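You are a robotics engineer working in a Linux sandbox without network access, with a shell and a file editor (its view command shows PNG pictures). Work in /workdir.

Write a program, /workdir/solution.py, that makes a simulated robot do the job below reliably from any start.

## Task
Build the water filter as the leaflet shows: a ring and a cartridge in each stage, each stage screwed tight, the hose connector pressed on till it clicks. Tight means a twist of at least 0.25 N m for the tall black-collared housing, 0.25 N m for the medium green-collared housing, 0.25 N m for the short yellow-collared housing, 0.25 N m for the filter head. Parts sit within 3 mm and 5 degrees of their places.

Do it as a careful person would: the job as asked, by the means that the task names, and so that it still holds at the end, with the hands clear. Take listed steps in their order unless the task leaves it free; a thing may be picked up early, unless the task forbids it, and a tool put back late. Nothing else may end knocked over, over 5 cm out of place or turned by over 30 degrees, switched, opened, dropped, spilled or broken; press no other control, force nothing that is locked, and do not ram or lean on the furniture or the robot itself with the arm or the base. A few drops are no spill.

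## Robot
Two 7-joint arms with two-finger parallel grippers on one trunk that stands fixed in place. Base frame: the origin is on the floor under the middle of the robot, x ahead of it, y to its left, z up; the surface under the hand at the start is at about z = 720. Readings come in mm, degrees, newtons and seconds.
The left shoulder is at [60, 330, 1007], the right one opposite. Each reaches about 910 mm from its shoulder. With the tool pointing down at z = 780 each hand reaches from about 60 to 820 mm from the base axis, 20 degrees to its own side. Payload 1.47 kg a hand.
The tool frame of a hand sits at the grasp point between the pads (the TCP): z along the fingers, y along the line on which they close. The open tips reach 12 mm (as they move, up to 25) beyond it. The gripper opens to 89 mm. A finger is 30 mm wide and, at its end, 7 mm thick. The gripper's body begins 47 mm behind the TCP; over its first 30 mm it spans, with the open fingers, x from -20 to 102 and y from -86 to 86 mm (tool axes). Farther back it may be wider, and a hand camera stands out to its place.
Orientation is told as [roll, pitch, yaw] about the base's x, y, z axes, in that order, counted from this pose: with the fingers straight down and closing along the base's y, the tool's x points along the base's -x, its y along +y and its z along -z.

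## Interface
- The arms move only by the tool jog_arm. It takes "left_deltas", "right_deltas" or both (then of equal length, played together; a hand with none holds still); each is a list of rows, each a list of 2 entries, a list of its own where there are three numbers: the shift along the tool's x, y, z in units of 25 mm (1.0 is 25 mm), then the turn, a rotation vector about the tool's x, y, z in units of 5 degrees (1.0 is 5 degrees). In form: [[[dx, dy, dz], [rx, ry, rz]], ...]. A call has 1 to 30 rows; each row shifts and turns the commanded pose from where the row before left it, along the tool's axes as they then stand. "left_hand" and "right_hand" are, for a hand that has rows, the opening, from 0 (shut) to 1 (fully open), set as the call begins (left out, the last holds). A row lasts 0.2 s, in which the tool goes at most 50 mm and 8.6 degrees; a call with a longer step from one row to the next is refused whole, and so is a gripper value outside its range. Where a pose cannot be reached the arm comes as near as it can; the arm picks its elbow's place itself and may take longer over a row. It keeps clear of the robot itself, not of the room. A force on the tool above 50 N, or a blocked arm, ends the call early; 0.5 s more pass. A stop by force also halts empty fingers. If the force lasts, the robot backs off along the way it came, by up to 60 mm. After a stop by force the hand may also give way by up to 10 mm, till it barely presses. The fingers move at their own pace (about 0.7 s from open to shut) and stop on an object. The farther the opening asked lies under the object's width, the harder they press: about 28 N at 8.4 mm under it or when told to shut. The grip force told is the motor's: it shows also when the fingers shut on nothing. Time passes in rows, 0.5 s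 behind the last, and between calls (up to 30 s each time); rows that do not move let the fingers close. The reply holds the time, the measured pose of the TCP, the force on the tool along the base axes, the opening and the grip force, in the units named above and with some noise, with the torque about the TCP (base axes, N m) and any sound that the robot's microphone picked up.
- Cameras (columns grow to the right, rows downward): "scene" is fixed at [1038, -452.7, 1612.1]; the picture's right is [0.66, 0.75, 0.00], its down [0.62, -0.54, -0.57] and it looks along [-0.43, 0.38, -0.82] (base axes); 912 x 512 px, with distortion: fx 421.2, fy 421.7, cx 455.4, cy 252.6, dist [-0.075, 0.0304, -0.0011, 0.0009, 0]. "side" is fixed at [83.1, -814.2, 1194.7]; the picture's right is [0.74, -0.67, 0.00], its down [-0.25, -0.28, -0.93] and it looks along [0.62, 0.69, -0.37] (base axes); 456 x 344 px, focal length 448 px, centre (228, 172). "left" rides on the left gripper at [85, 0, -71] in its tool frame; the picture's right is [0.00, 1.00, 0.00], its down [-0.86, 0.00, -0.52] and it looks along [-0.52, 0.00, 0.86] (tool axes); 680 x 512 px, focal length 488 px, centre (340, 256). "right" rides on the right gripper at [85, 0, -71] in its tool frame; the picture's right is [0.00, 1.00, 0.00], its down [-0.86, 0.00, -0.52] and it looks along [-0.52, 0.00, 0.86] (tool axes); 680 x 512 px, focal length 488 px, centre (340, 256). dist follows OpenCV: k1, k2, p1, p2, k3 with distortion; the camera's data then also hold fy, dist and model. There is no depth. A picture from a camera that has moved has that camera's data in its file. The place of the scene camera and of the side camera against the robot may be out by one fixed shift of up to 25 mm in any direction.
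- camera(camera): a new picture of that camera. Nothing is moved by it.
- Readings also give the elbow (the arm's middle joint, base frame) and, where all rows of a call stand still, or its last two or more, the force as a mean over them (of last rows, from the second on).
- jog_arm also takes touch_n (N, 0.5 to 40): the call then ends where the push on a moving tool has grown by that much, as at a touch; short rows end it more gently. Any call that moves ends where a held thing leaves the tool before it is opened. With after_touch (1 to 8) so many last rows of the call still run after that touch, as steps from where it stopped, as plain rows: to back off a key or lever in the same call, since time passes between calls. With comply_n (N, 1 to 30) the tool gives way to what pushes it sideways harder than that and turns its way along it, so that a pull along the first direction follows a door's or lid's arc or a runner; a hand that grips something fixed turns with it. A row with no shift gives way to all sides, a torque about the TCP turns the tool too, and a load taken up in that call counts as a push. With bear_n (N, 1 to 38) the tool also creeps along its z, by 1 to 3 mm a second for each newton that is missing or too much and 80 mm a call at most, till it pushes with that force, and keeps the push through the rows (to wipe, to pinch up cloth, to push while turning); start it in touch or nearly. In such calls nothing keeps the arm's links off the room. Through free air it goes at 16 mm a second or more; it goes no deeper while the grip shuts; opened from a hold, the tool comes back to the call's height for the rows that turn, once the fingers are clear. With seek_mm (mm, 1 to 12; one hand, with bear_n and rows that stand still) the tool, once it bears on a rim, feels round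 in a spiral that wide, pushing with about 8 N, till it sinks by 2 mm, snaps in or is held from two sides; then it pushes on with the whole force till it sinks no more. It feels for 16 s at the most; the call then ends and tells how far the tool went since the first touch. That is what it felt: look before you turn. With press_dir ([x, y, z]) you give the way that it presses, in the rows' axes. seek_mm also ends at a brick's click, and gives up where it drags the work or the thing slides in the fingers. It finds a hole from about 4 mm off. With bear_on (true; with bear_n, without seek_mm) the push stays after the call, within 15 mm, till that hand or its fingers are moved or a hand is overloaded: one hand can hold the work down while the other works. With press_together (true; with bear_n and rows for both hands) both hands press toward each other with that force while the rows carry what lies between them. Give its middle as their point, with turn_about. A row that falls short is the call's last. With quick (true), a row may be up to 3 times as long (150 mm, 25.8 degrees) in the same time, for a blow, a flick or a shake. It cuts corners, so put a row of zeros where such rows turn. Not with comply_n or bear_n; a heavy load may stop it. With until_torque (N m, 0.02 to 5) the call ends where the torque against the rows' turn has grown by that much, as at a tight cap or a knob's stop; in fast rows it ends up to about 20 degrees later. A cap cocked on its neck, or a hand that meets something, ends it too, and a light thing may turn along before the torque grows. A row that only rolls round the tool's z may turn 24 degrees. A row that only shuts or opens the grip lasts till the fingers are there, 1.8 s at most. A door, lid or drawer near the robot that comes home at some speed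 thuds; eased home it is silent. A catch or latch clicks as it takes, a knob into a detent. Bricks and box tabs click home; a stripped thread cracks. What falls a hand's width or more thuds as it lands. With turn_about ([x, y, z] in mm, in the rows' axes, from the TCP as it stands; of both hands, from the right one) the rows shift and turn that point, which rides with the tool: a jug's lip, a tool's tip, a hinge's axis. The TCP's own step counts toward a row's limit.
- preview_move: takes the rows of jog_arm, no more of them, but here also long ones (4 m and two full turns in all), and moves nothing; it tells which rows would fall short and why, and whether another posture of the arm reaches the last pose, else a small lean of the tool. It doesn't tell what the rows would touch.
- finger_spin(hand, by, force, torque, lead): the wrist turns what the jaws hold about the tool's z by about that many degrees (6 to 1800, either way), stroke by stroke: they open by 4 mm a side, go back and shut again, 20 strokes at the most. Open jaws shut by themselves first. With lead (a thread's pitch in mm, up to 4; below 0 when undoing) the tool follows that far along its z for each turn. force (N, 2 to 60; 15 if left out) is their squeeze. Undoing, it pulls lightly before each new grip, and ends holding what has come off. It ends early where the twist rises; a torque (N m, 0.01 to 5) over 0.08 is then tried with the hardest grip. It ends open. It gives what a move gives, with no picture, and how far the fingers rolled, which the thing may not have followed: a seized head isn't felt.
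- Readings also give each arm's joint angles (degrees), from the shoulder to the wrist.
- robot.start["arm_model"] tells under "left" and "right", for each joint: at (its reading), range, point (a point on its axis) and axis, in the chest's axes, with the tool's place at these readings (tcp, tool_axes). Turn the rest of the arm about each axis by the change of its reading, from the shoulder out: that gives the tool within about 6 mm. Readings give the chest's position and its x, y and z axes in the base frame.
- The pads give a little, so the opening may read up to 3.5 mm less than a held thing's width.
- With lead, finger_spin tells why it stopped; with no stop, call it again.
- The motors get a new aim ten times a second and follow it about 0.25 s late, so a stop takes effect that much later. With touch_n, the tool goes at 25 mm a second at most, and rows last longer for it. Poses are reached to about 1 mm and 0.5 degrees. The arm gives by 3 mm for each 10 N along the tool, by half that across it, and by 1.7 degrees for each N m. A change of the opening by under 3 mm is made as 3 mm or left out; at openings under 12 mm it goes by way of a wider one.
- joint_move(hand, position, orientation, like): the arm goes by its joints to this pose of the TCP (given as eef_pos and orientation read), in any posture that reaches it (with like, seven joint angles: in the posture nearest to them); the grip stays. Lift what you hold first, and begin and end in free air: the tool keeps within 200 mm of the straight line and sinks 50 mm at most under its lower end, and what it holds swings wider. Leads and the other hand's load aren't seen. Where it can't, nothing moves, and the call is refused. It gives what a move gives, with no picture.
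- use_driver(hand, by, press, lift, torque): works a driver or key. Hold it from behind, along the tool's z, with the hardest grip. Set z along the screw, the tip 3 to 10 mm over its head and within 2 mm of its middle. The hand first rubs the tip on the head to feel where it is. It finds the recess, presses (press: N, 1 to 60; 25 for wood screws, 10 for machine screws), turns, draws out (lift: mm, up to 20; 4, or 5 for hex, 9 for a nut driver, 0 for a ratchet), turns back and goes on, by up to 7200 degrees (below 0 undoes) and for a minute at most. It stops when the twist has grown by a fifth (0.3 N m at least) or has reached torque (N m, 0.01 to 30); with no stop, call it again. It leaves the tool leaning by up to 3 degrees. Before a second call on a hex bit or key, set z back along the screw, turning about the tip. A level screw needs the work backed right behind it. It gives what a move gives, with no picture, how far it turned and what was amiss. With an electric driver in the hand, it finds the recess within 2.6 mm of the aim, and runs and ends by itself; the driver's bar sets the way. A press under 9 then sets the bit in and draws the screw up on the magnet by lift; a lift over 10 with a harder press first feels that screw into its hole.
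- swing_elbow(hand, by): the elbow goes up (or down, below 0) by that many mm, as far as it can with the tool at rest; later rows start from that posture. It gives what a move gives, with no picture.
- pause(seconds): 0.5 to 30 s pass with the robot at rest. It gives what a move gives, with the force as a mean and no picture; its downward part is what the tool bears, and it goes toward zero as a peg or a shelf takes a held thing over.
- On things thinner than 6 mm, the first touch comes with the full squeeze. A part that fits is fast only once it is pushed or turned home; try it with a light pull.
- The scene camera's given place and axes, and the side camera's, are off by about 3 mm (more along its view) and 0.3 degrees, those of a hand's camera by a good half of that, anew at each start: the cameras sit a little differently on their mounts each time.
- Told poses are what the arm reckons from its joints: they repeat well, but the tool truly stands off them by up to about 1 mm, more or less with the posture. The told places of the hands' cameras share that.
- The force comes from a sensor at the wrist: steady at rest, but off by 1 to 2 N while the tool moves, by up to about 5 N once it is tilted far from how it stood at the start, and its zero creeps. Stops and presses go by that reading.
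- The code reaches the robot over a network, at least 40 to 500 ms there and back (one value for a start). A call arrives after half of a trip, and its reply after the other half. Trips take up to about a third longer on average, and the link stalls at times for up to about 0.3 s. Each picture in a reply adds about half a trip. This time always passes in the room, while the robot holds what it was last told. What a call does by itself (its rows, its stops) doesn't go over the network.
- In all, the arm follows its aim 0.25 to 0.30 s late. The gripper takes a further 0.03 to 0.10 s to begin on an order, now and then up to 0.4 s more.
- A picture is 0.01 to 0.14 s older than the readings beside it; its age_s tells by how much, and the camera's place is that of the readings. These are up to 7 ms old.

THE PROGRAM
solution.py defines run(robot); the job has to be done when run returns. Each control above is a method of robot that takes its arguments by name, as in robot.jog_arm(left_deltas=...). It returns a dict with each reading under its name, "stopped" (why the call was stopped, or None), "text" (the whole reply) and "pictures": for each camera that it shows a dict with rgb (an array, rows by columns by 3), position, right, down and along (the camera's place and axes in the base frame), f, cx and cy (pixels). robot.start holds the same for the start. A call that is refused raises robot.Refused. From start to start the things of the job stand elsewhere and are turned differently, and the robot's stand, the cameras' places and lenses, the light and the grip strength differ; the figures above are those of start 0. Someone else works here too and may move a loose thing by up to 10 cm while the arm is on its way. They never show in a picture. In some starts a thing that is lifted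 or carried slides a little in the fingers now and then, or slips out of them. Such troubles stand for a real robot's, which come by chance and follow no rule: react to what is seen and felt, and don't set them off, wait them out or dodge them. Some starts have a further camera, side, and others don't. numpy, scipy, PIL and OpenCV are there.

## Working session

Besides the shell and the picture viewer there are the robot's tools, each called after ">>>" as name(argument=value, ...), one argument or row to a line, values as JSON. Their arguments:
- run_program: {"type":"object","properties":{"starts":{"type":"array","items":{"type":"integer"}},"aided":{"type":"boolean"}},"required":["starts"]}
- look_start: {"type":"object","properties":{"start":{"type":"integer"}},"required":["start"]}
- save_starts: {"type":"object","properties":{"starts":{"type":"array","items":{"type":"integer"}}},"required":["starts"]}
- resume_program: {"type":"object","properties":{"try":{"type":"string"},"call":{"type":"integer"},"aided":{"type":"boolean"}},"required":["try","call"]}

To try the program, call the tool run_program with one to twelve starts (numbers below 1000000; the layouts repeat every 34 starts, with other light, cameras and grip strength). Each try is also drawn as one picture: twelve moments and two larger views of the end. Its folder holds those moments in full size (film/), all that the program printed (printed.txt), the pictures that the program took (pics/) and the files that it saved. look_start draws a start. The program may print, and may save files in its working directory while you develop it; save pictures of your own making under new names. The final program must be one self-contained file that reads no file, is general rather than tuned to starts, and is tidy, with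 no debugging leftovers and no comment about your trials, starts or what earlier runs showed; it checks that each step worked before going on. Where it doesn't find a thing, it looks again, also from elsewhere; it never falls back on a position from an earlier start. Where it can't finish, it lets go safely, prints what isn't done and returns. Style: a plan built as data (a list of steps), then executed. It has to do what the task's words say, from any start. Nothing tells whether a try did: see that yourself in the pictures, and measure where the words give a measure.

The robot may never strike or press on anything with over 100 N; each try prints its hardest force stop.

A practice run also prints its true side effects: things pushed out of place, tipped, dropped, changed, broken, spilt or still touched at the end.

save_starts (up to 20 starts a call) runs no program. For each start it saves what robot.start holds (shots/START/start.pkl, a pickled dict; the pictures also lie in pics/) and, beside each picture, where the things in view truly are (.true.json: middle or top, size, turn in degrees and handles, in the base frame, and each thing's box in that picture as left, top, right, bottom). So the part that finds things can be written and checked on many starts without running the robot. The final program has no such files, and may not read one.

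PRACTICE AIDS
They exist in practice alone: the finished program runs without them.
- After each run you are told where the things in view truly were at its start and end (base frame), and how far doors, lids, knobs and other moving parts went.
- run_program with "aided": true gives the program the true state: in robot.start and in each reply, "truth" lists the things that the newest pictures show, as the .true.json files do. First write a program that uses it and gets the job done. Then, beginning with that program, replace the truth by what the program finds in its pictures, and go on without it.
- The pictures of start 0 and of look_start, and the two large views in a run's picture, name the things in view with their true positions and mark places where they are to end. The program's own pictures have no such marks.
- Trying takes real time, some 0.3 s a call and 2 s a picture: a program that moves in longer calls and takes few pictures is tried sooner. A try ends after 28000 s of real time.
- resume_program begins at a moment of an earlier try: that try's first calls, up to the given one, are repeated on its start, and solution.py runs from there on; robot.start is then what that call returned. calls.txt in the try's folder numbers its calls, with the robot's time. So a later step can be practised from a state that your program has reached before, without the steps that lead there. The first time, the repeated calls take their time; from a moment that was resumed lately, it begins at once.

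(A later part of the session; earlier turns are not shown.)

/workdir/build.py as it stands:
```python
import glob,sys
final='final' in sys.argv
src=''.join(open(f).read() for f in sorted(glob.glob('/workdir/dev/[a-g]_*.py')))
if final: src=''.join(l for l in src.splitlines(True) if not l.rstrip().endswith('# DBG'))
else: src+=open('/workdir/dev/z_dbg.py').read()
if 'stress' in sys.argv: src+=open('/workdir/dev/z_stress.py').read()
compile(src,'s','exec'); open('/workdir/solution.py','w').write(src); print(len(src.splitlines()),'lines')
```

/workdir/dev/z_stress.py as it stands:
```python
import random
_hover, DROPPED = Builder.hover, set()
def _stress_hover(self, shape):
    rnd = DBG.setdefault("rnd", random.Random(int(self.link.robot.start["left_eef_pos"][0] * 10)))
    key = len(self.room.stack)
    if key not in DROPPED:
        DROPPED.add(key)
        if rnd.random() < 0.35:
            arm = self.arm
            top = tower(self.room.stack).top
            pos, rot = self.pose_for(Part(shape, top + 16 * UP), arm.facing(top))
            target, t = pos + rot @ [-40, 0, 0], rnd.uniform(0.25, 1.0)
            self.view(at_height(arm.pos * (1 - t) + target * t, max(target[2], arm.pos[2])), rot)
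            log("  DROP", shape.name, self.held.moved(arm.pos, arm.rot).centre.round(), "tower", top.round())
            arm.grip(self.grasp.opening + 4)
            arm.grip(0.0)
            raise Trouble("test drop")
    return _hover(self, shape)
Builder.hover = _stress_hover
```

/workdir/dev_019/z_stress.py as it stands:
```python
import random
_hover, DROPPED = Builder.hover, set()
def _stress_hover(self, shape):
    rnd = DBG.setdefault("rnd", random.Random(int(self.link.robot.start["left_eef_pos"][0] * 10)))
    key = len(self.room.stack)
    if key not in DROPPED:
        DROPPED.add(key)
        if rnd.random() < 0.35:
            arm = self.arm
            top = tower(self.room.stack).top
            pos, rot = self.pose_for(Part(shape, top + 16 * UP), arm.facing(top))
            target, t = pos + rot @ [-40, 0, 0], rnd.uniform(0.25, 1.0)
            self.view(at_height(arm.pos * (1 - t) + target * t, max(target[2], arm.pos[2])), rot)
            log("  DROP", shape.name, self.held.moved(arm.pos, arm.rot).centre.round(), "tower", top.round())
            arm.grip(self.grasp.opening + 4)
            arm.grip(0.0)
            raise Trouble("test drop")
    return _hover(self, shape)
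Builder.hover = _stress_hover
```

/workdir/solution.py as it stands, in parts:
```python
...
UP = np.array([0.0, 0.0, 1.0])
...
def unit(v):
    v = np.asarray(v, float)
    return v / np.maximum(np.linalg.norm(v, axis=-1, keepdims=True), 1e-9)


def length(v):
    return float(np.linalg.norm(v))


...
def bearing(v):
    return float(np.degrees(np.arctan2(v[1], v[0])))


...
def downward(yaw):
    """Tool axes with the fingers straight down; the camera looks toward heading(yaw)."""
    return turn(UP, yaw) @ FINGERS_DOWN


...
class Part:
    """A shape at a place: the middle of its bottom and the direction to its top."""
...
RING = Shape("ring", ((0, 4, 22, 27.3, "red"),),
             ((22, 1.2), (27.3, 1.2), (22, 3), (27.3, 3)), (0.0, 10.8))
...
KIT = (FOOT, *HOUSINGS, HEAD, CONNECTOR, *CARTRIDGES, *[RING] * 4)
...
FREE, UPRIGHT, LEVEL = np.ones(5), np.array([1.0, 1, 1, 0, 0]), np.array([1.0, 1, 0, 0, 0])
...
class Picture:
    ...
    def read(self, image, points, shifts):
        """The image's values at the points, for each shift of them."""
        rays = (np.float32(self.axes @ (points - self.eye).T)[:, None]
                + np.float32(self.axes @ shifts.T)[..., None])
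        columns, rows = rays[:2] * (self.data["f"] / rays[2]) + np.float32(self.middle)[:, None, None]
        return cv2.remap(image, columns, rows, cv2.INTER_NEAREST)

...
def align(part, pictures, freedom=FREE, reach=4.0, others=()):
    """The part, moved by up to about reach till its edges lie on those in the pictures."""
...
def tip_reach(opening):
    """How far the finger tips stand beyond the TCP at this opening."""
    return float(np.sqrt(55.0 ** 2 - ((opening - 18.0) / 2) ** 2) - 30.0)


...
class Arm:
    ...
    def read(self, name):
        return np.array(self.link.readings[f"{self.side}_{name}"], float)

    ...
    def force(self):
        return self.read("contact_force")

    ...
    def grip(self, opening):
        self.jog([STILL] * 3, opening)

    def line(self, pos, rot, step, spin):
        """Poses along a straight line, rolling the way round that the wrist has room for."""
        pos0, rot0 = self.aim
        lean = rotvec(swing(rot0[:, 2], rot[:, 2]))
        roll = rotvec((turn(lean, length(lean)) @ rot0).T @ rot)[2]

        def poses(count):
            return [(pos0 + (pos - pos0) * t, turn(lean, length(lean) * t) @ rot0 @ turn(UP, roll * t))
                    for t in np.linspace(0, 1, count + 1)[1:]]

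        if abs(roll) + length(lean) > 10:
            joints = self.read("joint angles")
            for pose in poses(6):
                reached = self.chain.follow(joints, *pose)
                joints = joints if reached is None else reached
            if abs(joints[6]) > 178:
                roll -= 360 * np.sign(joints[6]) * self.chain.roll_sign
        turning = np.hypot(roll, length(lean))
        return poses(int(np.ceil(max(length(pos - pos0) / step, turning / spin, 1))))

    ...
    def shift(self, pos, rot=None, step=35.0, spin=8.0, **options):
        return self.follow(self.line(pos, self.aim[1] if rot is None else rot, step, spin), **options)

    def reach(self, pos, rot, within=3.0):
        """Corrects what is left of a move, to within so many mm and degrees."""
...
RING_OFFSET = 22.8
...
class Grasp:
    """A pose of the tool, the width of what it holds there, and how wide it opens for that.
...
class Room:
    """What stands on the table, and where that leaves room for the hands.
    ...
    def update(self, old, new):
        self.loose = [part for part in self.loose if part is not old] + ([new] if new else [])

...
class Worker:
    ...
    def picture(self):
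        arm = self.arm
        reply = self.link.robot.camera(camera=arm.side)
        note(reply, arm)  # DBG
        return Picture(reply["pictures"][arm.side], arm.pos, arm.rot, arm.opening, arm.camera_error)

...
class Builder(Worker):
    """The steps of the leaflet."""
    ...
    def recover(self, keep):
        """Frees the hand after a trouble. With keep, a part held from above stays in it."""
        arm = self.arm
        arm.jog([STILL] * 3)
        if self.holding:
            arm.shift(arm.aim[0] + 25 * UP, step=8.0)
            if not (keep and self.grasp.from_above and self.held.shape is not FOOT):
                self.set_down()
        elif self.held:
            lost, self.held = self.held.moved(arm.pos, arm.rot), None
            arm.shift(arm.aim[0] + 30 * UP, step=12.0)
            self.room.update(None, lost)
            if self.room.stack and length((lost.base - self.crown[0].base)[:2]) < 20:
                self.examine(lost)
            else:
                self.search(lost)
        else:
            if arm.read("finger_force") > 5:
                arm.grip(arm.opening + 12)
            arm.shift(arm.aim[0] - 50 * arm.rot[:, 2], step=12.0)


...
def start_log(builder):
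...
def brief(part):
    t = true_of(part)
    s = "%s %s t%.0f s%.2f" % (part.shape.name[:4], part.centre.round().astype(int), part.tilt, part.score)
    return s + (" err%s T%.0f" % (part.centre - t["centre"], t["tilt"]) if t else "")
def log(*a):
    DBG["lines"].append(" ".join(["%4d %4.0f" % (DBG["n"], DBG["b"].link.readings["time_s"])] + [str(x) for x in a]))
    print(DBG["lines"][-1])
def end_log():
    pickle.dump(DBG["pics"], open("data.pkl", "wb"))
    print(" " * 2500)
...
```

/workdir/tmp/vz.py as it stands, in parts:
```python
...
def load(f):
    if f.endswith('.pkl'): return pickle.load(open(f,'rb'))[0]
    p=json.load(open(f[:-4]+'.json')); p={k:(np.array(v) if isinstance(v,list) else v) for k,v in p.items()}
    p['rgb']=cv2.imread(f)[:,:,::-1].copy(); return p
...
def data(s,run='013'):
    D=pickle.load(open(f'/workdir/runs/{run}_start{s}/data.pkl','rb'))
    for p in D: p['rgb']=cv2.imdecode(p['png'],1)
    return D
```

View /workdir/tmp/o.png

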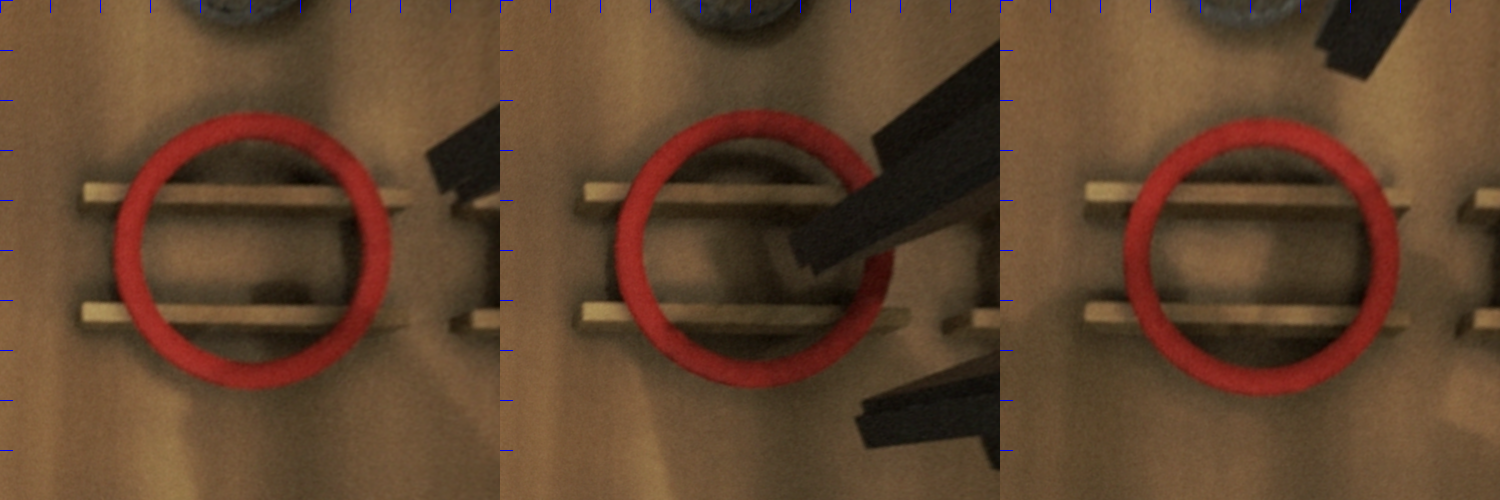

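```bash
cd /workdir; cat > tmp/rs.py <<'E'
"""rs.py RUN N TESTFILE : solution.py = debug build + state at picture call N + test(builder)"""
import sys,pickle,subprocess,numpy as np
run,n,test=sys.argv[1],int(sys.argv[2]),sys.argv[3]
D=pickle.load(open(f'/workdir/runs/{run}/data.pkl','rb')); p=[q for q in D if q['n']<=n][-1]
L=lambda q:q and (q[0],np.round(q[1],2).tolist(),np.round(q[2],4).tolist())
first=next((q for q in D if q['loose']),p)
st=dict(first=[L(q) for q in first['loose']],loose=[L(q) for q in p['loose']],stack=[L(q) for q in p['stack']],held=L(p['held']),side=p['side'],
        err={q['side']:np.round(q['error'],3).tolist() for q in D if q['n']<=n},opening=p['opening'])
subprocess.run(['python3','/workdir/build.py']+sys.argv[4:])
open('/workdir/solution.py','a').write('''
STATE=%r
def run(robot):
    b=Builder(robot); start_log(b); SH={s.name:s for s in KIT}; U=lambda q:q and Part(SH[q[0]],np.array(q[1]),unit(q[2]),0.8)
    if STATE['first']:
        b.room=Room([U(q) for q in STATE['first']]); b.room.loose=[U(q) for q in STATE['loose']]; b.room.stack=[U(q) for q in STATE['stack']]; b.surveys=1
    for a in b.arms:
        a.camera_error=np.array(STATE['err'].get(a.side,[0.]*6))
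        if a.side==STATE['side']: b.arm=a
    if STATE['held']:
        b.held=U(STATE['held']); b.grasp=Grasp(b.arm.pos,b.arm.rot,STATE['opening'],STATE['opening']+10,True)
    try: test(b)
    finally: end_log()
'''%st+open(test).read())
E
cat > tmp/t_ring.py <<'E'
def test(b):
    arm=b.arm; ring=min((p for p in b.room.loose if p.shape is RING),key=lambda p:length(p.centre-arm.pos))
    yaw0=bearing(-arm.rot[:,0]); log('yaw0',yaw0, arm.read('joint angles'))
    for yaw,side,deep,shut in [(0,1,0.5,0.8),(0,1,0.5,8),(0,-1,0.5,6),(0,-1,2.5,0.8),(-90,1,0.5,0.8),(-90,-1,0.5,8),(-90,1,2.5,0.8),(-90,-1,2.5,7),(-20,1,0.5,0.8),(-20,-1,0.5,8),(-20,1,2.5,8),(-70,1,0.5,0.8),(-70,-1,0.5,8),(-70,1,2.5,8)]:
        rot=downward(yaw); pos=ring.base+side*RING_OFFSET*rot[:,1]+UP*tip_reach(10.8)
        arm.shift(pos+40*UP,rot,opening=19.8); arm.reach(pos+28*UP,rot,0.5)
        seen=align(ring,[b.picture()],LEVEL,5.0); b.room.update(ring,seen); ring=seen
        pos=ring.base+side*RING_OFFSET*rot[:,1]+UP*tip_reach(10.8)
        arm.reach(pos+28*UP,rot,0.3); f0=arm.force
        arm.shift(pos+5*UP,step=3.0); t=arm.shift(pos-0.5*UP,step=1.0,touch=3.0)
        if deep>1: arm.shift(arm.aim[0]-deep*UP,step=1.0)
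        z1,f1=arm.pos[2]-pos[2],arm.force[2]-f0[2]
        arm.grip(shut); w,ff,z2,f2=arm.opening,arm.read('finger_force'),arm.pos[2]-pos[2],arm.force[2]-f0[2]
        a=arm.aim[0]; w2=None
        if w>5:
            try: arm.shift(a+14*UP,step=7.0)
            except Trouble: pass
            w2=arm.opening; h=align(replace(ring,base=ring.base+UP*(arm.pos[2]-pos[2])),[b.picture()],FREE,4.0); w2='%.1f %s'%(w2,brief(h))
            arm.shift(pos+1*UP,step=3.0,touch=3.0)
        log('T',yaw,side,deep,shut,'|',t,'z %.1f F %.1f | w %.1f ff %.0f z %.1f F %.1f |'%(z1,f1,w,ff,z2,f2),w2)
        arm.grip(19.8); arm.shift(pos+30*UP,step=10.0)
E
python3 tmp/rs.py 020_start57 450 tmp/t_ring.py
```

```text
1902 lines
```

>>> resume_program(
  try="020_start57",
  call=450,
  aided=true,
)

```text
start 57: the program ran to its end; ended at 1043 s after 196 calls; force stops 0; side effects: none; picture: runs/022_start57/film.png
truly, at the start (base frame, mm): filter foot middle [640.0, -21.0, 752.0], turned -82.0 degrees; sealing ring middle [563.0, -246.0, 739.0], turned -91.0 degrees; carbon cartridge middle [681.0, -166.0, 753.0], turned 109.0 degrees; sealing ring middle [562.0, -324.0, 739.0], turned -91.0 degrees; zeolite cartridge middle [631.0, -173.0, 749.0], turned -91.0 degrees; sealing ring middle [641.0, -248.0, 739.0], turned -91.0 degrees; felt cartridge middle [561.0, -171.0, 745.0], turned -91.0 degrees; sealing ring middle [640.0, -326.0, 739.0], turned -91.0 degrees; mesh cartridge middle [707.0, -249.0, 739.0], turned -91.0 degrees; tall black-collared housing middle [682.0, 226.0, 757.0], turned -90.0 degrees; medium green-collared housing middle [682.0, 134.0, 753.0], turned -90.0 degrees; short yellow-collared housing middle [592.0, 220.0, 749.0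], turned -125.0 degrees; filter head middle [567.0, 115.0, 747.0], turned 41.0 degrees; hose connector middle [781.0, -319.0, 734.0], turned -147.0 degrees; green housing tray middle [630.0, 180.0, 728.0], turned -90.0 degrees; cartridge board middle [629.0, -253.0, 728.0], turned -91.0 degrees
truly, at the end (base frame, mm): filter foot middle [410.0, -20.0, 752.0], turned -79.0 degrees; sealing ring middle [410.0, -19.0, 774.0], turned -34.0 degrees; carbon cartridge middle [409.0, -20.0, 801.0], turned 108.0 degrees; sealing ring middle [410.0, -19.0, 831.0], turned -98.0 degrees; zeolite cartridge middle [409.0, -19.0, 854.0], turned -93.0 degrees; sealing ring middle [637.0, -249.0, 739.0], turned -90.0 degrees; felt cartridge middle [550.0, -172.0, 745.0], turned -90.0 degrees; sealing ring middle [633.0, -325.0, 739.0], turned -90.0 degrees; mesh cartridge middle [700.0, -247.0, 739.0], turned -90.0 degrees; tall black-collared housing middle [410.0, -20.0, 809.0], turned -158.0 degrees; medium green-collared housing middle [410.0, -20.0, 862.0], turned -157.0 degrees; short yellow-collared housing middle [592.0, 220.0, 749.0], turned -125.0 degrees; filter head middle [567.0, 115.0, 747.0], turned 41.0 degrees; hose connector middle [781.0, -319.0, 734.0], turned -147.0 degrees; cartridge board middle [621.0, -252.0, 728.0], turned -90.0 degrees; leaflet middle [897.0, -395.0, 853.0], turned -93.0 degrees
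```

```bash
cd /workdir; cut -c1-170 runs/022_start57/printed.txt | head -30
```

```text
   0  768 yaw0 -20.0 [  -5.8   37.9   18.8   96.3  -15.6   48.5 -140.2]
  12  784 T 0 1 0.5 0.8 | False z -0.5 F 0.1 | w 10.8 ff 28 z -0.2 F 0.9 | 10.8 ring [ 639 -248  752] t1 s0.66 err[-0.7  0.1 -0.2] T0
  26  803 T 0 1 0.5 8 | False z -0.9 F 0.3 | w 10.8 ff 14 z -0.8 F 0.5 | 10.8 ring [ 638 -247  753] t1 s0.66 err[-0.6  0.  -0.4] T0
  40  822 T 0 -1 0.5 6 | False z -0.6 F 0.1 | w 10.3 ff 16 z -0.4 F 0.2 | 10.3 ring [ 639 -247  752] t1 s0.67 err[-1.1  0.6 -0.1] T0
  55  843 T 0 -1 2.5 0.8 | False z -1.3 F 2.3 | w 10.3 ff 28 z -1.5 F 3.3 | 10.3 ring [ 639 -249  752] t0 s0.64 err[-0.9  0.2 -0.5] T1
  66  861 T -90 1 0.5 0.8 | False z 0.4 F 0.7 | w 0.0 ff 23 z 0.6 F 1.0 | None
  80  880 T -90 -1 0.5 8 | False z -0.5 F 0.3 | w 10.0 ff 15 z -0.2 F 0.3 | 10.0 ring [ 635 -249  752] t1 s0.71 err[-0.7  0.5 -0.8] T0
  95  900 T -90 1 2.5 0.8 | False z -1.4 F 2.3 | w 10.0 ff 28 z -1.4 F 4.2 | 10.0 ring [ 636 -249  751] t1 s0.69 err[-0.4 -0.2 -0.2] T1
 110  921 T -90 -1 2.5 7 | False z -1.8 F 1.9 | w 10.0 ff 10 z -1.8 F 2.4 | 10.0 ring [ 635 -249  751] t0 s0.69 err[-0.5  0.2 -0.1] T0
 124  942 T -20 1 0.5 0.8 | False z -0.8 F -0.3 | w 10.0 ff 28 z -0.5 F 0.4 | 10.0 ring [ 636 -248  753] t1 s0.67 err[-1.2  0.8 -0.5] T0
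 137  960 T -20 -1 0.5 8 | False z -0.2 F 0.1 | w 10.0 ff 16 z -0.1 F 0.3 | 9.6 ring [ 635 -249  752] t1 s0.68 err[-1.   0.1  0.2] T0
 152  981 T -20 1 2.5 8 | False z -1.3 F 2.6 | w 9.6 ff 16 z -1.5 F 2.8 | 9.6 ring [ 634 -248  751] t0 s0.67 err[-0.8  0.4  0. ] T0
 166 1001 T -70 1 0.5 0.8 | False z -0.7 F 0.3 | w 10.3 ff 28 z -0.3 F 1.1 | 10.3 ring [ 636 -248  752] t1 s0.70 err[-0.2  0.1 -0.5] T0
 180 1020 T -70 -1 0.5 8 | False z 0.1 F -0.3 | w 7.2 ff 0 z 0.6 F 0.9 | 7.2 ring [ 630 -244  749] t7 s0.48 err[-6.4  5.2  9.6] T0
 194 1040 T -70 1 2.5 8 | False z -1.5 F 1.8 | w 10.3 ff 16 z -1.7 F 3.5 | 10.3 ring [ 636 -249  752] t1 s0.69 err[-0.3  0.1 -0.3] T0
                                                                                                                                                                          
```

```bash
cd /workdir && wc -l dev/*.py && cat build.py && cat dev/a_base.py dev/b_parts.py
```

```text
    76 dev/a_base.py
   207 dev/b_parts.py
   348 dev/c_vision.py
   246 dev/d_arm.py
    12 dev/dbg.py
    18 dev/e1.py
    41 dev/e2.py
    45 dev/e3.py
    44 dev/e4.py
    23 dev/e5.py
    36 dev/e6.py
    35 dev/e7.py
   310 dev/e_room.py
   345 dev/f_hands.py
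   324 dev/g_plan.py
    42 dev/lib0.py
    17 dev/x1.py
    46 dev/z_dbg.py
    19 dev/z_stress.py
  2234 total
import glob,sys
final='final' in sys.argv
src=''.join(open(f).read() for f in sorted(glob.glob('/workdir/dev/[a-g]_*.py')))
if final: src=''.join(l for l in src.splitlines(True) if not l.rstrip().endswith('# DBG'))
else: src+=open('/workdir/dev/z_dbg.py').read()
if 'stress' in sys.argv: src+=open('/workdir/dev/z_stress.py').read()
compile(src,'s','exec'); open('/workdir/solution.py','w').write(src); print(len(src.splitlines()),'lines')
"""Builds the water filter of the leaflet with two arms and their hand cameras.

Lengths are in mm, angles in degrees, forces in N and torques in N m.
"""
from contextlib import contextmanager
from dataclasses import dataclass, field, replace
from functools import cached_property, lru_cache
from itertools import product

import cv2
import numpy as np
from scipy.ndimage import maximum_filter
from scipy.optimize import linear_sum_assignment
from scipy.spatial.transform import Rotation

# ---------------------------------------------------------------- geometry

UP = np.array([0.0, 0.0, 1.0])
FINGERS_DOWN = np.diag([-1.0, 1.0, -1.0])
TABLE = 720.0


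class Trouble(Exception):
    """A step did not work out."""


def unit(v):
    v = np.asarray(v, float)
    return v / np.maximum(np.linalg.norm(v, axis=-1, keepdims=True), 1e-9)


def length(v):
    return float(np.linalg.norm(v))


def turn(axis, degrees):
    return Rotation.from_rotvec(unit(axis) * degrees, degrees=True).as_matrix()


def rotvec(matrix):
    return Rotation.from_matrix(matrix).as_rotvec(degrees=True)


def angle(a, b):
    return float(np.degrees(np.arccos(np.clip(unit(a) @ unit(b), -1, 1))))


def across(axis):
    """Two unit vectors at right angles to the axis and to each other."""
    u = unit(np.cross([0.0, 1.0, 0.0] if abs(axis[2]) > 0.7 else UP, axis))
    return u, np.cross(axis, u)


def swing(a, b):
    """The shortest rotation that takes direction a to direction b."""
    axis = np.cross(a, b)
    return turn(axis if length(axis) > 1e-6 else across(a)[0], angle(a, b))


def heading(degrees):
    return np.array([np.cos(np.radians(degrees)), np.sin(np.radians(degrees)), 0.0])


def bearing(v):
    return float(np.degrees(np.arctan2(v[1], v[0])))


def at_height(point, z):
    return np.array([point[0], point[1], z], float)


def downward(yaw):
    """Tool axes with the fingers straight down; the camera looks toward heading(yaw)."""
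    return turn(UP, yaw) @ FINGERS_DOWN


# ------------------------------------------------------------------- parts


@dataclass(frozen=True, eq=False)
class Shape:
    """A solid of revolution.

    tubes: (bottom, top, bore radius, radius, colour) of each section.
    edges: (radius, height) of each circular edge.
    hold: the height of the finger tips and their opening when it is held from above.
    """

    name: str
    tubes: tuple
    edges: tuple = ()
    hold: tuple = ()

    @cached_property
    def sizes(self):
        return np.array([tube[:4] for tube in self.tubes], float)

    @property
    def height(self):
        return self.sizes[:, 1].max()

    @property
    def radius(self):
        return self.sizes[:, 3].max()

    @property
    def colour(self):
        """The colour that tells it from its surroundings."""
        return next((tube[4] for tube in self.tubes if tube[4] != "white"), "white")

    @cached_property
    def rims(self):
        """Points on the circular edges."""
        return np.vstack([circle(r, z, int(9 * np.sqrt(r))) for r, z in self.edges])

    @cached_property
    def skin(self):
        """Points on the faces, with the normal and the colour at each."""
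        points, normals, colours = [], [], []
        for bottom, top, bore, radius, colour in self.tubes:
            heights = np.arange(bottom + 3, top - 2, 8) if self.height > 5 else [self.height / 2]
            spots = [(radius, z, 0) for z in heights]
            if radius - bore > 3.5:
                spots += [((bore + radius) / 2, bottom, -1), ((bore + radius) / 2, top, 1)]
            for r, z, facing in spots:
                points.append(circle(r, z, 14))
                normals.append(circle(1 - abs(facing), facing, 14))
                colours += [colour] * 14
        return np.vstack(points), np.vstack(normals), np.array(colours)

    @cached_property
    def hull(self):
        """Points all over its outside."""
        return np.vstack([circle(radius, z, 24) for bottom, top, _, radius in self.sizes
                          for z in np.linspace(bottom, top, 2 + int((top - bottom) / 12))])

    def outline(self, eye):
        """Points on the edges and the silhouette as seen from the eye, with their directions."""
        points, directions = [self.rims], [unit(np.cross(UP, self.rims))]
        distance = np.hypot(*eye[:2])
        for bottom, top, _, radius, _ in self.tubes:
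            heights = np.arange(bottom + 2, top - 1, 3)
            for side in (-1, 1) if distance > radius else ():
                toward = bearing(eye) + side * np.degrees(np.arccos(radius / distance))
                points.append(radius * heading(toward) + np.outer(heights, UP))
                directions.append(np.outer(np.ones_like(heights), UP))
        return np.vstack(points), np.vstack(directions)

    def hides(self, points, eye):
        """Which of the points this solid hides from the eye."""
        solid = self.sizes + [0.6, -0.6, 0.6, -0.6]
        rays = eye - points + 1e-6
        ends = (solid[:, :2] - points[:, 2, None, None]) / rays[:, 2, None, None]
        enter, leave = np.clip(ends.min(2), 0, 1), np.clip(ends.max(2), 0, 1)
        a, b, c = ((u[:, :2] * v[:, :2]).sum(1)[:, None]
                   for u, v in ((rays, rays), (rays, points), (points, points)))
        squares = [(a * t + 2 * b) * t + c for t in (np.clip(-b / a, enter, leave), enter, leave)]
        return ((leave > enter) & (squares[0] < solid[:, 3] ** 2)
                & (np.maximum(*squares[1:]) > solid[:, 2] ** 2)).any(1)

    def topped(self, other, height):
        """This solid with another one set on its axis."""
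        tubes = tuple((low + height, high + height, *rest) for low, high, *rest in other.tubes)
        edges = tuple((r, z + height) for r, z in other.edges)
        return replace(self, tubes=self.tubes + tubes, edges=self.edges + edges)


@dataclass(frozen=True, eq=False)
class Part:
    """A shape at a place: the middle of its bottom and the direction to its top."""

    shape: Shape
    base: np.ndarray
    axis: np.ndarray = field(default_factory=UP.copy)
    score: float = 0.0

    @cached_property
    def frame(self):
        return np.column_stack([*across(self.axis), self.axis])

    def at(self, height):
        return self.base + height * self.axis

    @property
    def centre(self):
        return self.at(self.shape.height / 2)

    @property
    def top(self):
        return self.at(self.shape.height)

    @property
    def tilt(self):
        return angle(self.axis, UP)

    @property
    def lying(self):
        return 45 < self.tilt < 135

    @property
    def lowest(self):
        return self.outside(self.shape.hull)[:, 2].min() if self.tilt > 5 else self.base[2]

    def inside(self, points):
        return (points - self.base) @ self.frame

    def outside(self, points):
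        return points @ self.frame.T + self.base

    def gap(self, points):
        """How far the nearest of the points is from this part; below zero inside it."""
        local, sizes = self.inside(points), self.shape.sizes
        out = np.hypot(local[:, :1], local[:, 1:2]) - sizes[:, 3]
        off = np.maximum(sizes[:, 0] - local[:, 2:], local[:, 2:] - sizes[:, 1])
        return np.where((out > 0) & (off > 0), np.hypot(out, off), np.maximum(out, off)).min()

    def moved(self, pos, rot):
        """This part, given in a frame with that pose, in the outer frame."""
        return replace(self, base=pos + rot @ self.base, axis=rot @ self.axis)

    def seen_from(self, pos, rot):
        return self.moved(-rot.T @ pos, rot.T)


def resting(shape, axis, floor):
    """A part over the origin with its lowest point at the floor's height."""
    part = Part(shape, -axis * shape.height / 2, axis)
    return replace(part, base=part.base + UP * (floor - part.lowest))


def circle(radius, height, count):
    angles = np.linspace(0, 2 * np.pi, count, endpoint=False)
    return np.column_stack([radius * np.cos(angles), radius * np.sin(angles), np.full(count, height)])


def neck(top):
    """The tubes and edges of a threaded neck with its socket."""
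    return (((top - 13, top - 8, 4.8, 21.2, "white"), (top - 8, top, 16.6, 21.2, "white")),
            ((17.4, top + 0.1), (20.2, top + 0.1), (21.2, top - 2), (16.6, top - 1.1),
             (16.6, top - 8), (4.8, top - 8), (21.2, top - 13), (27.5, top - 13)))


def housing(name, height, colour):
    tubes, edges = neck(height)
    return Shape(name, ((0, 14, 21.3, 27, colour), (14, height - 16.6, 24, 26.8, "clear"),
                        (height - 16.6, height - 13, 4.8, 27.5, "white"), *tubes),
                 ((21.3, 0), (27, 0), (26.7, 14), (27.5, height - 16.6), *edges),
                 (height - 11.8, 42.4))


def cartridge(name, height, colour):
    return Shape(name, ((0, 4, 4.8, 16, "white"), (4, height - 4, 4.8, 15.7, colour),
                        (height - 4, height, 4.8, 16, "white")),
                 tuple((r, z) for r, inset in ((4.8, 0), (15.9, 0.9), (15.9, 4))
                       for z in (inset, height - inset)),
                 (height - 10.5, 32.0))


FOOT = Shape("foot", ((13, 14, 36, 64, "plate"), (14, 18, 0, 34, "white"),
                      (24, 52, 0, 27.5, "white"), *neck(65)[0]),
             ((34, 14), (34, 18), (27.5, 24), *neck(65)[1]), (53.2, 42.4))
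TALL = housing("tall housing", 67, "black")
MEDIUM = housing("medium housing", 59, "green")
SHORT = housing("short housing", 51, "yellow")
CARBON = cartridge("carbon cartridge", 48, "black")
ZEOLITE = cartridge("zeolite cartridge", 40, "moss")
FELT = cartridge("felt cartridge", 32, "ochre")
MESH = cartridge("mesh cartridge", 20, "steel")
RING = Shape("ring", ((0, 4, 22, 27.3, "red"),),
             ((22, 1.2), (27.3, 1.2), (22, 3), (27.3, 3)), (0.0, 10.8))
HEAD = Shape("head", ((0, 14, 21.3, 27, "blue"), (14, 24, 0, 26.6, "blue"), (28, 46, 4.3, 8, "blue")),
             ((21.3, 0), (27, 0), (26.6, 24), (8, 29), (8, 44.4), (4.3, 46)), (14.8, 53.2))
CONNECTOR = Shape("connector", ((0, 20, 8, 13.7, "orange"), (20, 33, 0, 12.5, "grey"),
                                (33, 46, 4.5, 7, "grey")),
                  ((8, 0), (13.8, 0), (13.5, 20.2), (12.5, 32), (7, 34), (7, 46), (4.5, 46)),
                  (35.0, 14.0))
# Depths below the top of a neck: its shoulder, its socket's floor, a collar put on, and screwed home.
SHOULDER, SOCKET, THREAD_START, THREAD_END = 13.0, 8.0, 3.5, 9.5
PITCH = 2.0
HOUSINGS, CARTRIDGES = (TALL, MEDIUM, SHORT), (CARBON, ZEOLITE, FELT, MESH)
KIT = (FOOT, *HOUSINGS, HEAD, CONNECTOR, *CARTRIDGES, *[RING] * 4)
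```

```bash
cd /workdir && cat dev/d_arm.py
```

```text
# -------------------------------------------------------------------- arms

FULL_OPENING = 89.0
WRIST_TO_TCP, NEAR_REACH, FAR_REACH = 247.0, 305.0, 715.0
STILL = [[0.0, 0.0, 0.0], [0.0, 0.0, 0.0]]
GIVE = np.array([0.18, 0.18, 0.42])


def tip_reach(opening):
    """How far the finger tips stand beyond the TCP at this opening."""
    return float(np.sqrt(55.0 ** 2 - ((opening - 18.0) / 2) ** 2) - 30.0)


class Link:
    """The robot, with its latest readings and what it has heard."""

    def __init__(self, robot):
        self.robot = robot
        self.readings = robot.start
        self.heard = ""

    def call(self, control, **arguments):
        try:
            self.readings = getattr(self.robot, control)(**arguments)
        except self.robot.Refused as refusal:
            raise Trouble(f"{control} was refused: {refusal}") from refusal
        self.heard += str(self.readings.get("heard") or "")
        return self.readings


class Chain:
    """Kinematics of one arm, for choosing poses that it can reach."""

    def __init__(self, start, side):
        model = start["arm_model"][side]
        origin, axes = np.array(start["chest position"]), np.array(start["chest axes"])
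        self.zero = np.array(model["at"], float)
        self.low, self.high = np.array(model["range"], float).T
        self.points = np.array(model["point"]) @ axes + origin
        self.axes = unit(np.array(model["axis"]) @ axes)
        self.tcp = np.array(model["tcp"]) @ axes + origin
        self.tool = (np.array(model["tool_axes"]) @ axes).T
        self.shoulder = self.points[0]

    def forward(self, joints):
        """The tool's place and axes, and their change per radian of each joint."""
        steps = Rotation.from_rotvec(self.axes * (joints - self.zero)[:, None], degrees=True)
        rot, shift, points, axes = np.eye(3), np.zeros(3), [], []
        for step, point, axis in zip(steps.as_matrix(), self.points, self.axes):
            points.append(rot @ point + shift)
            axes.append(rot @ axis)
            rot = rot @ step
            shift = points[-1] - rot @ point
        tcp = rot @ self.tcp + shift
        return tcp, rot @ self.tool, np.hstack([np.cross(axes, tcp - points) / 300, axes]).T

    def follow(self, joints, pos, rot):
        """Joint angles near the given ones for a pose, the last one unwrapped; or None."""
        joints = np.array(joints, float)
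        low, high = self.low[:6] + [5, 5, 5, 30, 5, 5], self.high[:6] - 5
        for _ in range(40):
            tcp, tool, jacobian = self.forward(joints)
            error = np.r_[(pos - tcp) / 300, np.radians(rotvec(rot @ tool.T))]
            if length(error) < 0.003:
                return joints
            step = np.degrees(jacobian.T @ np.linalg.solve(
                jacobian @ jacobian.T + 1e-3 * np.eye(6), error))
            joints += step * min(1.0, 20 / np.abs(step).max())
            joints[:6] = np.clip(joints[:6], low, high)
        return None

    def posture(self, pos, rot):
        """Joint angles for a pose with the elbow up and room at the wrist; or None."""
        wrist = pos - WRIST_TO_TCP * rot[:, 2] - self.shoulder
        if not NEAR_REACH + 20 < length(wrist) < FAR_REACH + 45:
            return None
        joints = np.array([bearing(wrist) * np.sign(self.axes[0, 2]), 20, 0, 100, 0, 60, 0], float)
        tool = self.forward(joints)[1]
        joints = self.follow(joints, pos, swing(tool[:, 2], rot[:, 2]) @ tool)
        if joints is None:
            return None
        joints[6] += self.roll_sign * rotvec(self.forward(joints)[1].T @ rot)[2]
        joints[6] = (joints[6] + 180) % 360 - 180
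        return joints if abs(joints[6]) < self.high[6] - 8 else None

    @property
    def roll_sign(self):
        return np.sign(self.axes[6] @ self.tool[:, 2])


class Arm:
    """One arm: its readings and its moves."""

    def __init__(self, link, side):
        self.link, self.side = link, side
        self.sign = 1 if side == "left" else -1
        self.chain = Chain(link.robot.start, side)
        self.camera_error = np.zeros(6)
        self.rest = np.array([370.0, 400.0 * self.sign, 1020.0])
        self.aim = self.pos, self.rot

    def read(self, name):
        return np.array(self.link.readings[f"{self.side}_{name}"], float)

    @property
    def pos(self):
        return self.read("eef_pos")

    @property
    def rot(self):
        told = Rotation.from_euler("xyz", self.read("orientation"), degrees=True)
        return told.as_matrix() @ FINGERS_DOWN

    @property
    def opening(self):
        return float(self.read("width"))

    @property
    def force(self):
        return self.read("contact_force")

    @property
    def twist(self):
        """The torque against a clockwise turn, seen from above."""
        return float(self.read("ft_torque")[2])

    def outward(self, point):
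        """The bearing of a point from the shoulder."""
        return bearing(point - self.chain.shoulder)

    def facing(self, point, offset=-60.0):
        """Fingers-down axes at a point, with the camera turned by offset from straight outward."""
        return downward(self.outward(point) + offset)

    def within_reach(self, pos, rot):
        """The place, moved toward the shoulder or away from it till it is reached with these axes."""
        wrist = pos - WRIST_TO_TCP * rot[:, 2] - self.chain.shoulder
        limits = np.sqrt(np.maximum(np.square([NEAR_REACH, FAR_REACH]) - wrist[2] ** 2, 0))
        out = length(wrist[:2])
        return pos + (np.clip(out, *limits) - out) * heading(bearing(wrist))

    def jog(self, rows, opening=None, **options):
        if opening is not None:
            options[f"{self.side}_hand"] = float(np.clip(opening / FULL_OPENING, 0, 1))
        reply = self.link.call("jog_arm", **{f"{self.side}_deltas": rows}, **options)
        if reply["stopped"] or "out of reach" in reply["text"]:
            self.aim = self.pos, self.rot
            return reply
        pos, rot = self.aim
        for shift, twist in np.array(rows):
            pos, rot = pos + 25 * rot @ shift, rot @ turn(twist, 5 * length(twist))
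        self.aim = pos, rot
        return reply

    def grip(self, opening):
        self.jog([STILL] * 3, opening)

    def line(self, pos, rot, step, spin):
        """Poses along a straight line, rolling the way round that the wrist has room for."""
        pos0, rot0 = self.aim
        lean = rotvec(swing(rot0[:, 2], rot[:, 2]))
        roll = rotvec((turn(lean, length(lean)) @ rot0).T @ rot)[2]

        def poses(count):
            return [(pos0 + (pos - pos0) * t, turn(lean, length(lean) * t) @ rot0 @ turn(UP, roll * t))
                    for t in np.linspace(0, 1, count + 1)[1:]]

        if abs(roll) + length(lean) > 10:
            joints = self.read("joint angles")
            for pose in poses(6):
                reached = self.chain.follow(joints, *pose)
                joints = joints if reached is None else reached
            if abs(joints[6]) > 178:
                roll -= 360 * np.sign(joints[6]) * self.chain.roll_sign
        turning = np.hypot(roll, length(lean))
        return poses(int(np.ceil(max(length(pos - pos0) / step, turning / spin, 1))))

    def can_follow(self, poses):
        """Whether the joints have room for a path from the present posture."""
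        joints = self.read("joint angles")
        for pose in poses:
            joints = self.chain.follow(joints, *pose)
            if joints is None or abs(joints[6]) > 166:
                return False
        return True

    def follow(self, poses, opening=None, touch=None):
        """Takes the commanded pose through the poses. Returns whether a touch ended that."""
        rows = [[(r0.T @ (p1 - p0) / 25).tolist(), (rotvec(r0.T @ r1) / 5).tolist()]
                for (p0, r0), (p1, r1) in zip([self.aim] + poses, poses)] + [STILL] * 2
        options = {"touch_n": touch} if touch else {}
        for first in range(0, len(rows), 30):
            stopped = self.jog(rows[first:first + 30], opening, **options)["stopped"]
            if stopped and touch:
                self.jog([STILL] * 3)
                return True
            if stopped:
                raise Trouble(f"the {self.side} arm was stopped: {stopped}")
        return False

    def shift(self, pos, rot=None, step=35.0, spin=8.0, **options):
        return self.follow(self.line(pos, self.aim[1] if rot is None else rot, step, spin), **options)

    def reach(self, pos, rot, within=3.0):
        """Corrects what is left of a move, to within so many mm and degrees."""
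        for tries_left in (2, 1, 0):
            miss = max(length(self.pos - pos), length(rotvec(self.rot.T @ rot)))
            if miss > within and tries_left:
                self.aim = self.pos, self.rot
                self.shift(pos, rot)
        if miss > max(within, 3.0):
            raise Trouble(f"the {self.side} arm fell short of {np.round(pos)}")

    def move(self, pos, rot, within=3.0, **options):
        """Goes straight through free air to a pose."""
        self.shift(pos, rot, **options)
        self.reach(pos, rot, within)

    def bear(self, force):
        """Pushes into what the tool touches, or gives way to it, till the force on it reads so."""
        for _ in range(6):
            if length(self.force - force) > 2.0:
                self.shift(self.aim[0] + np.clip((self.force - force) * GIVE, -8, 8), step=3.0)

    def wrist_room(self, way):
        """How far the hand can roll clockwise (way 1) or back (way -1)."""
        return 168 - way * self.chain.roll_sign * self.read("joint angles")[6]

    def roll(self, degrees, step, pitch=0.0, press=0.0, **options):
        """Rolls the hand clockwise along a thread, while it is commanded deeper by press."""
        count = int(np.ceil(abs(degrees) / step))
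        rows = [[[0.0, 0.0, pitch * degrees / 360 / count / 25], [0.0, 0.0, degrees / count / 5]]] * count
        into, out = ([[0.0, 0.0, way * press / 25], [0.0, 0.0, 0.0]] for way in (1, -1))
        return self.jog([into] + rows + [out] if press else rows + [STILL] * 2, **options)["stopped"]

    def repose(self, pos, rot):
        """Goes to a pose by the joints, ending with the elbow up."""
        joints = self.chain.posture(pos, rot)
        if joints is None:
            raise Trouble(f"the {self.side} arm cannot reach {np.round(pos)}")
        told = Rotation.from_matrix(rot @ FINGERS_DOWN).as_euler("xyz", degrees=True)
        self.link.call("joint_move", hand=self.side, position=pos.tolist(),
                       orientation=told.tolist(), like=joints.tolist())
        self.aim = pos, rot
```

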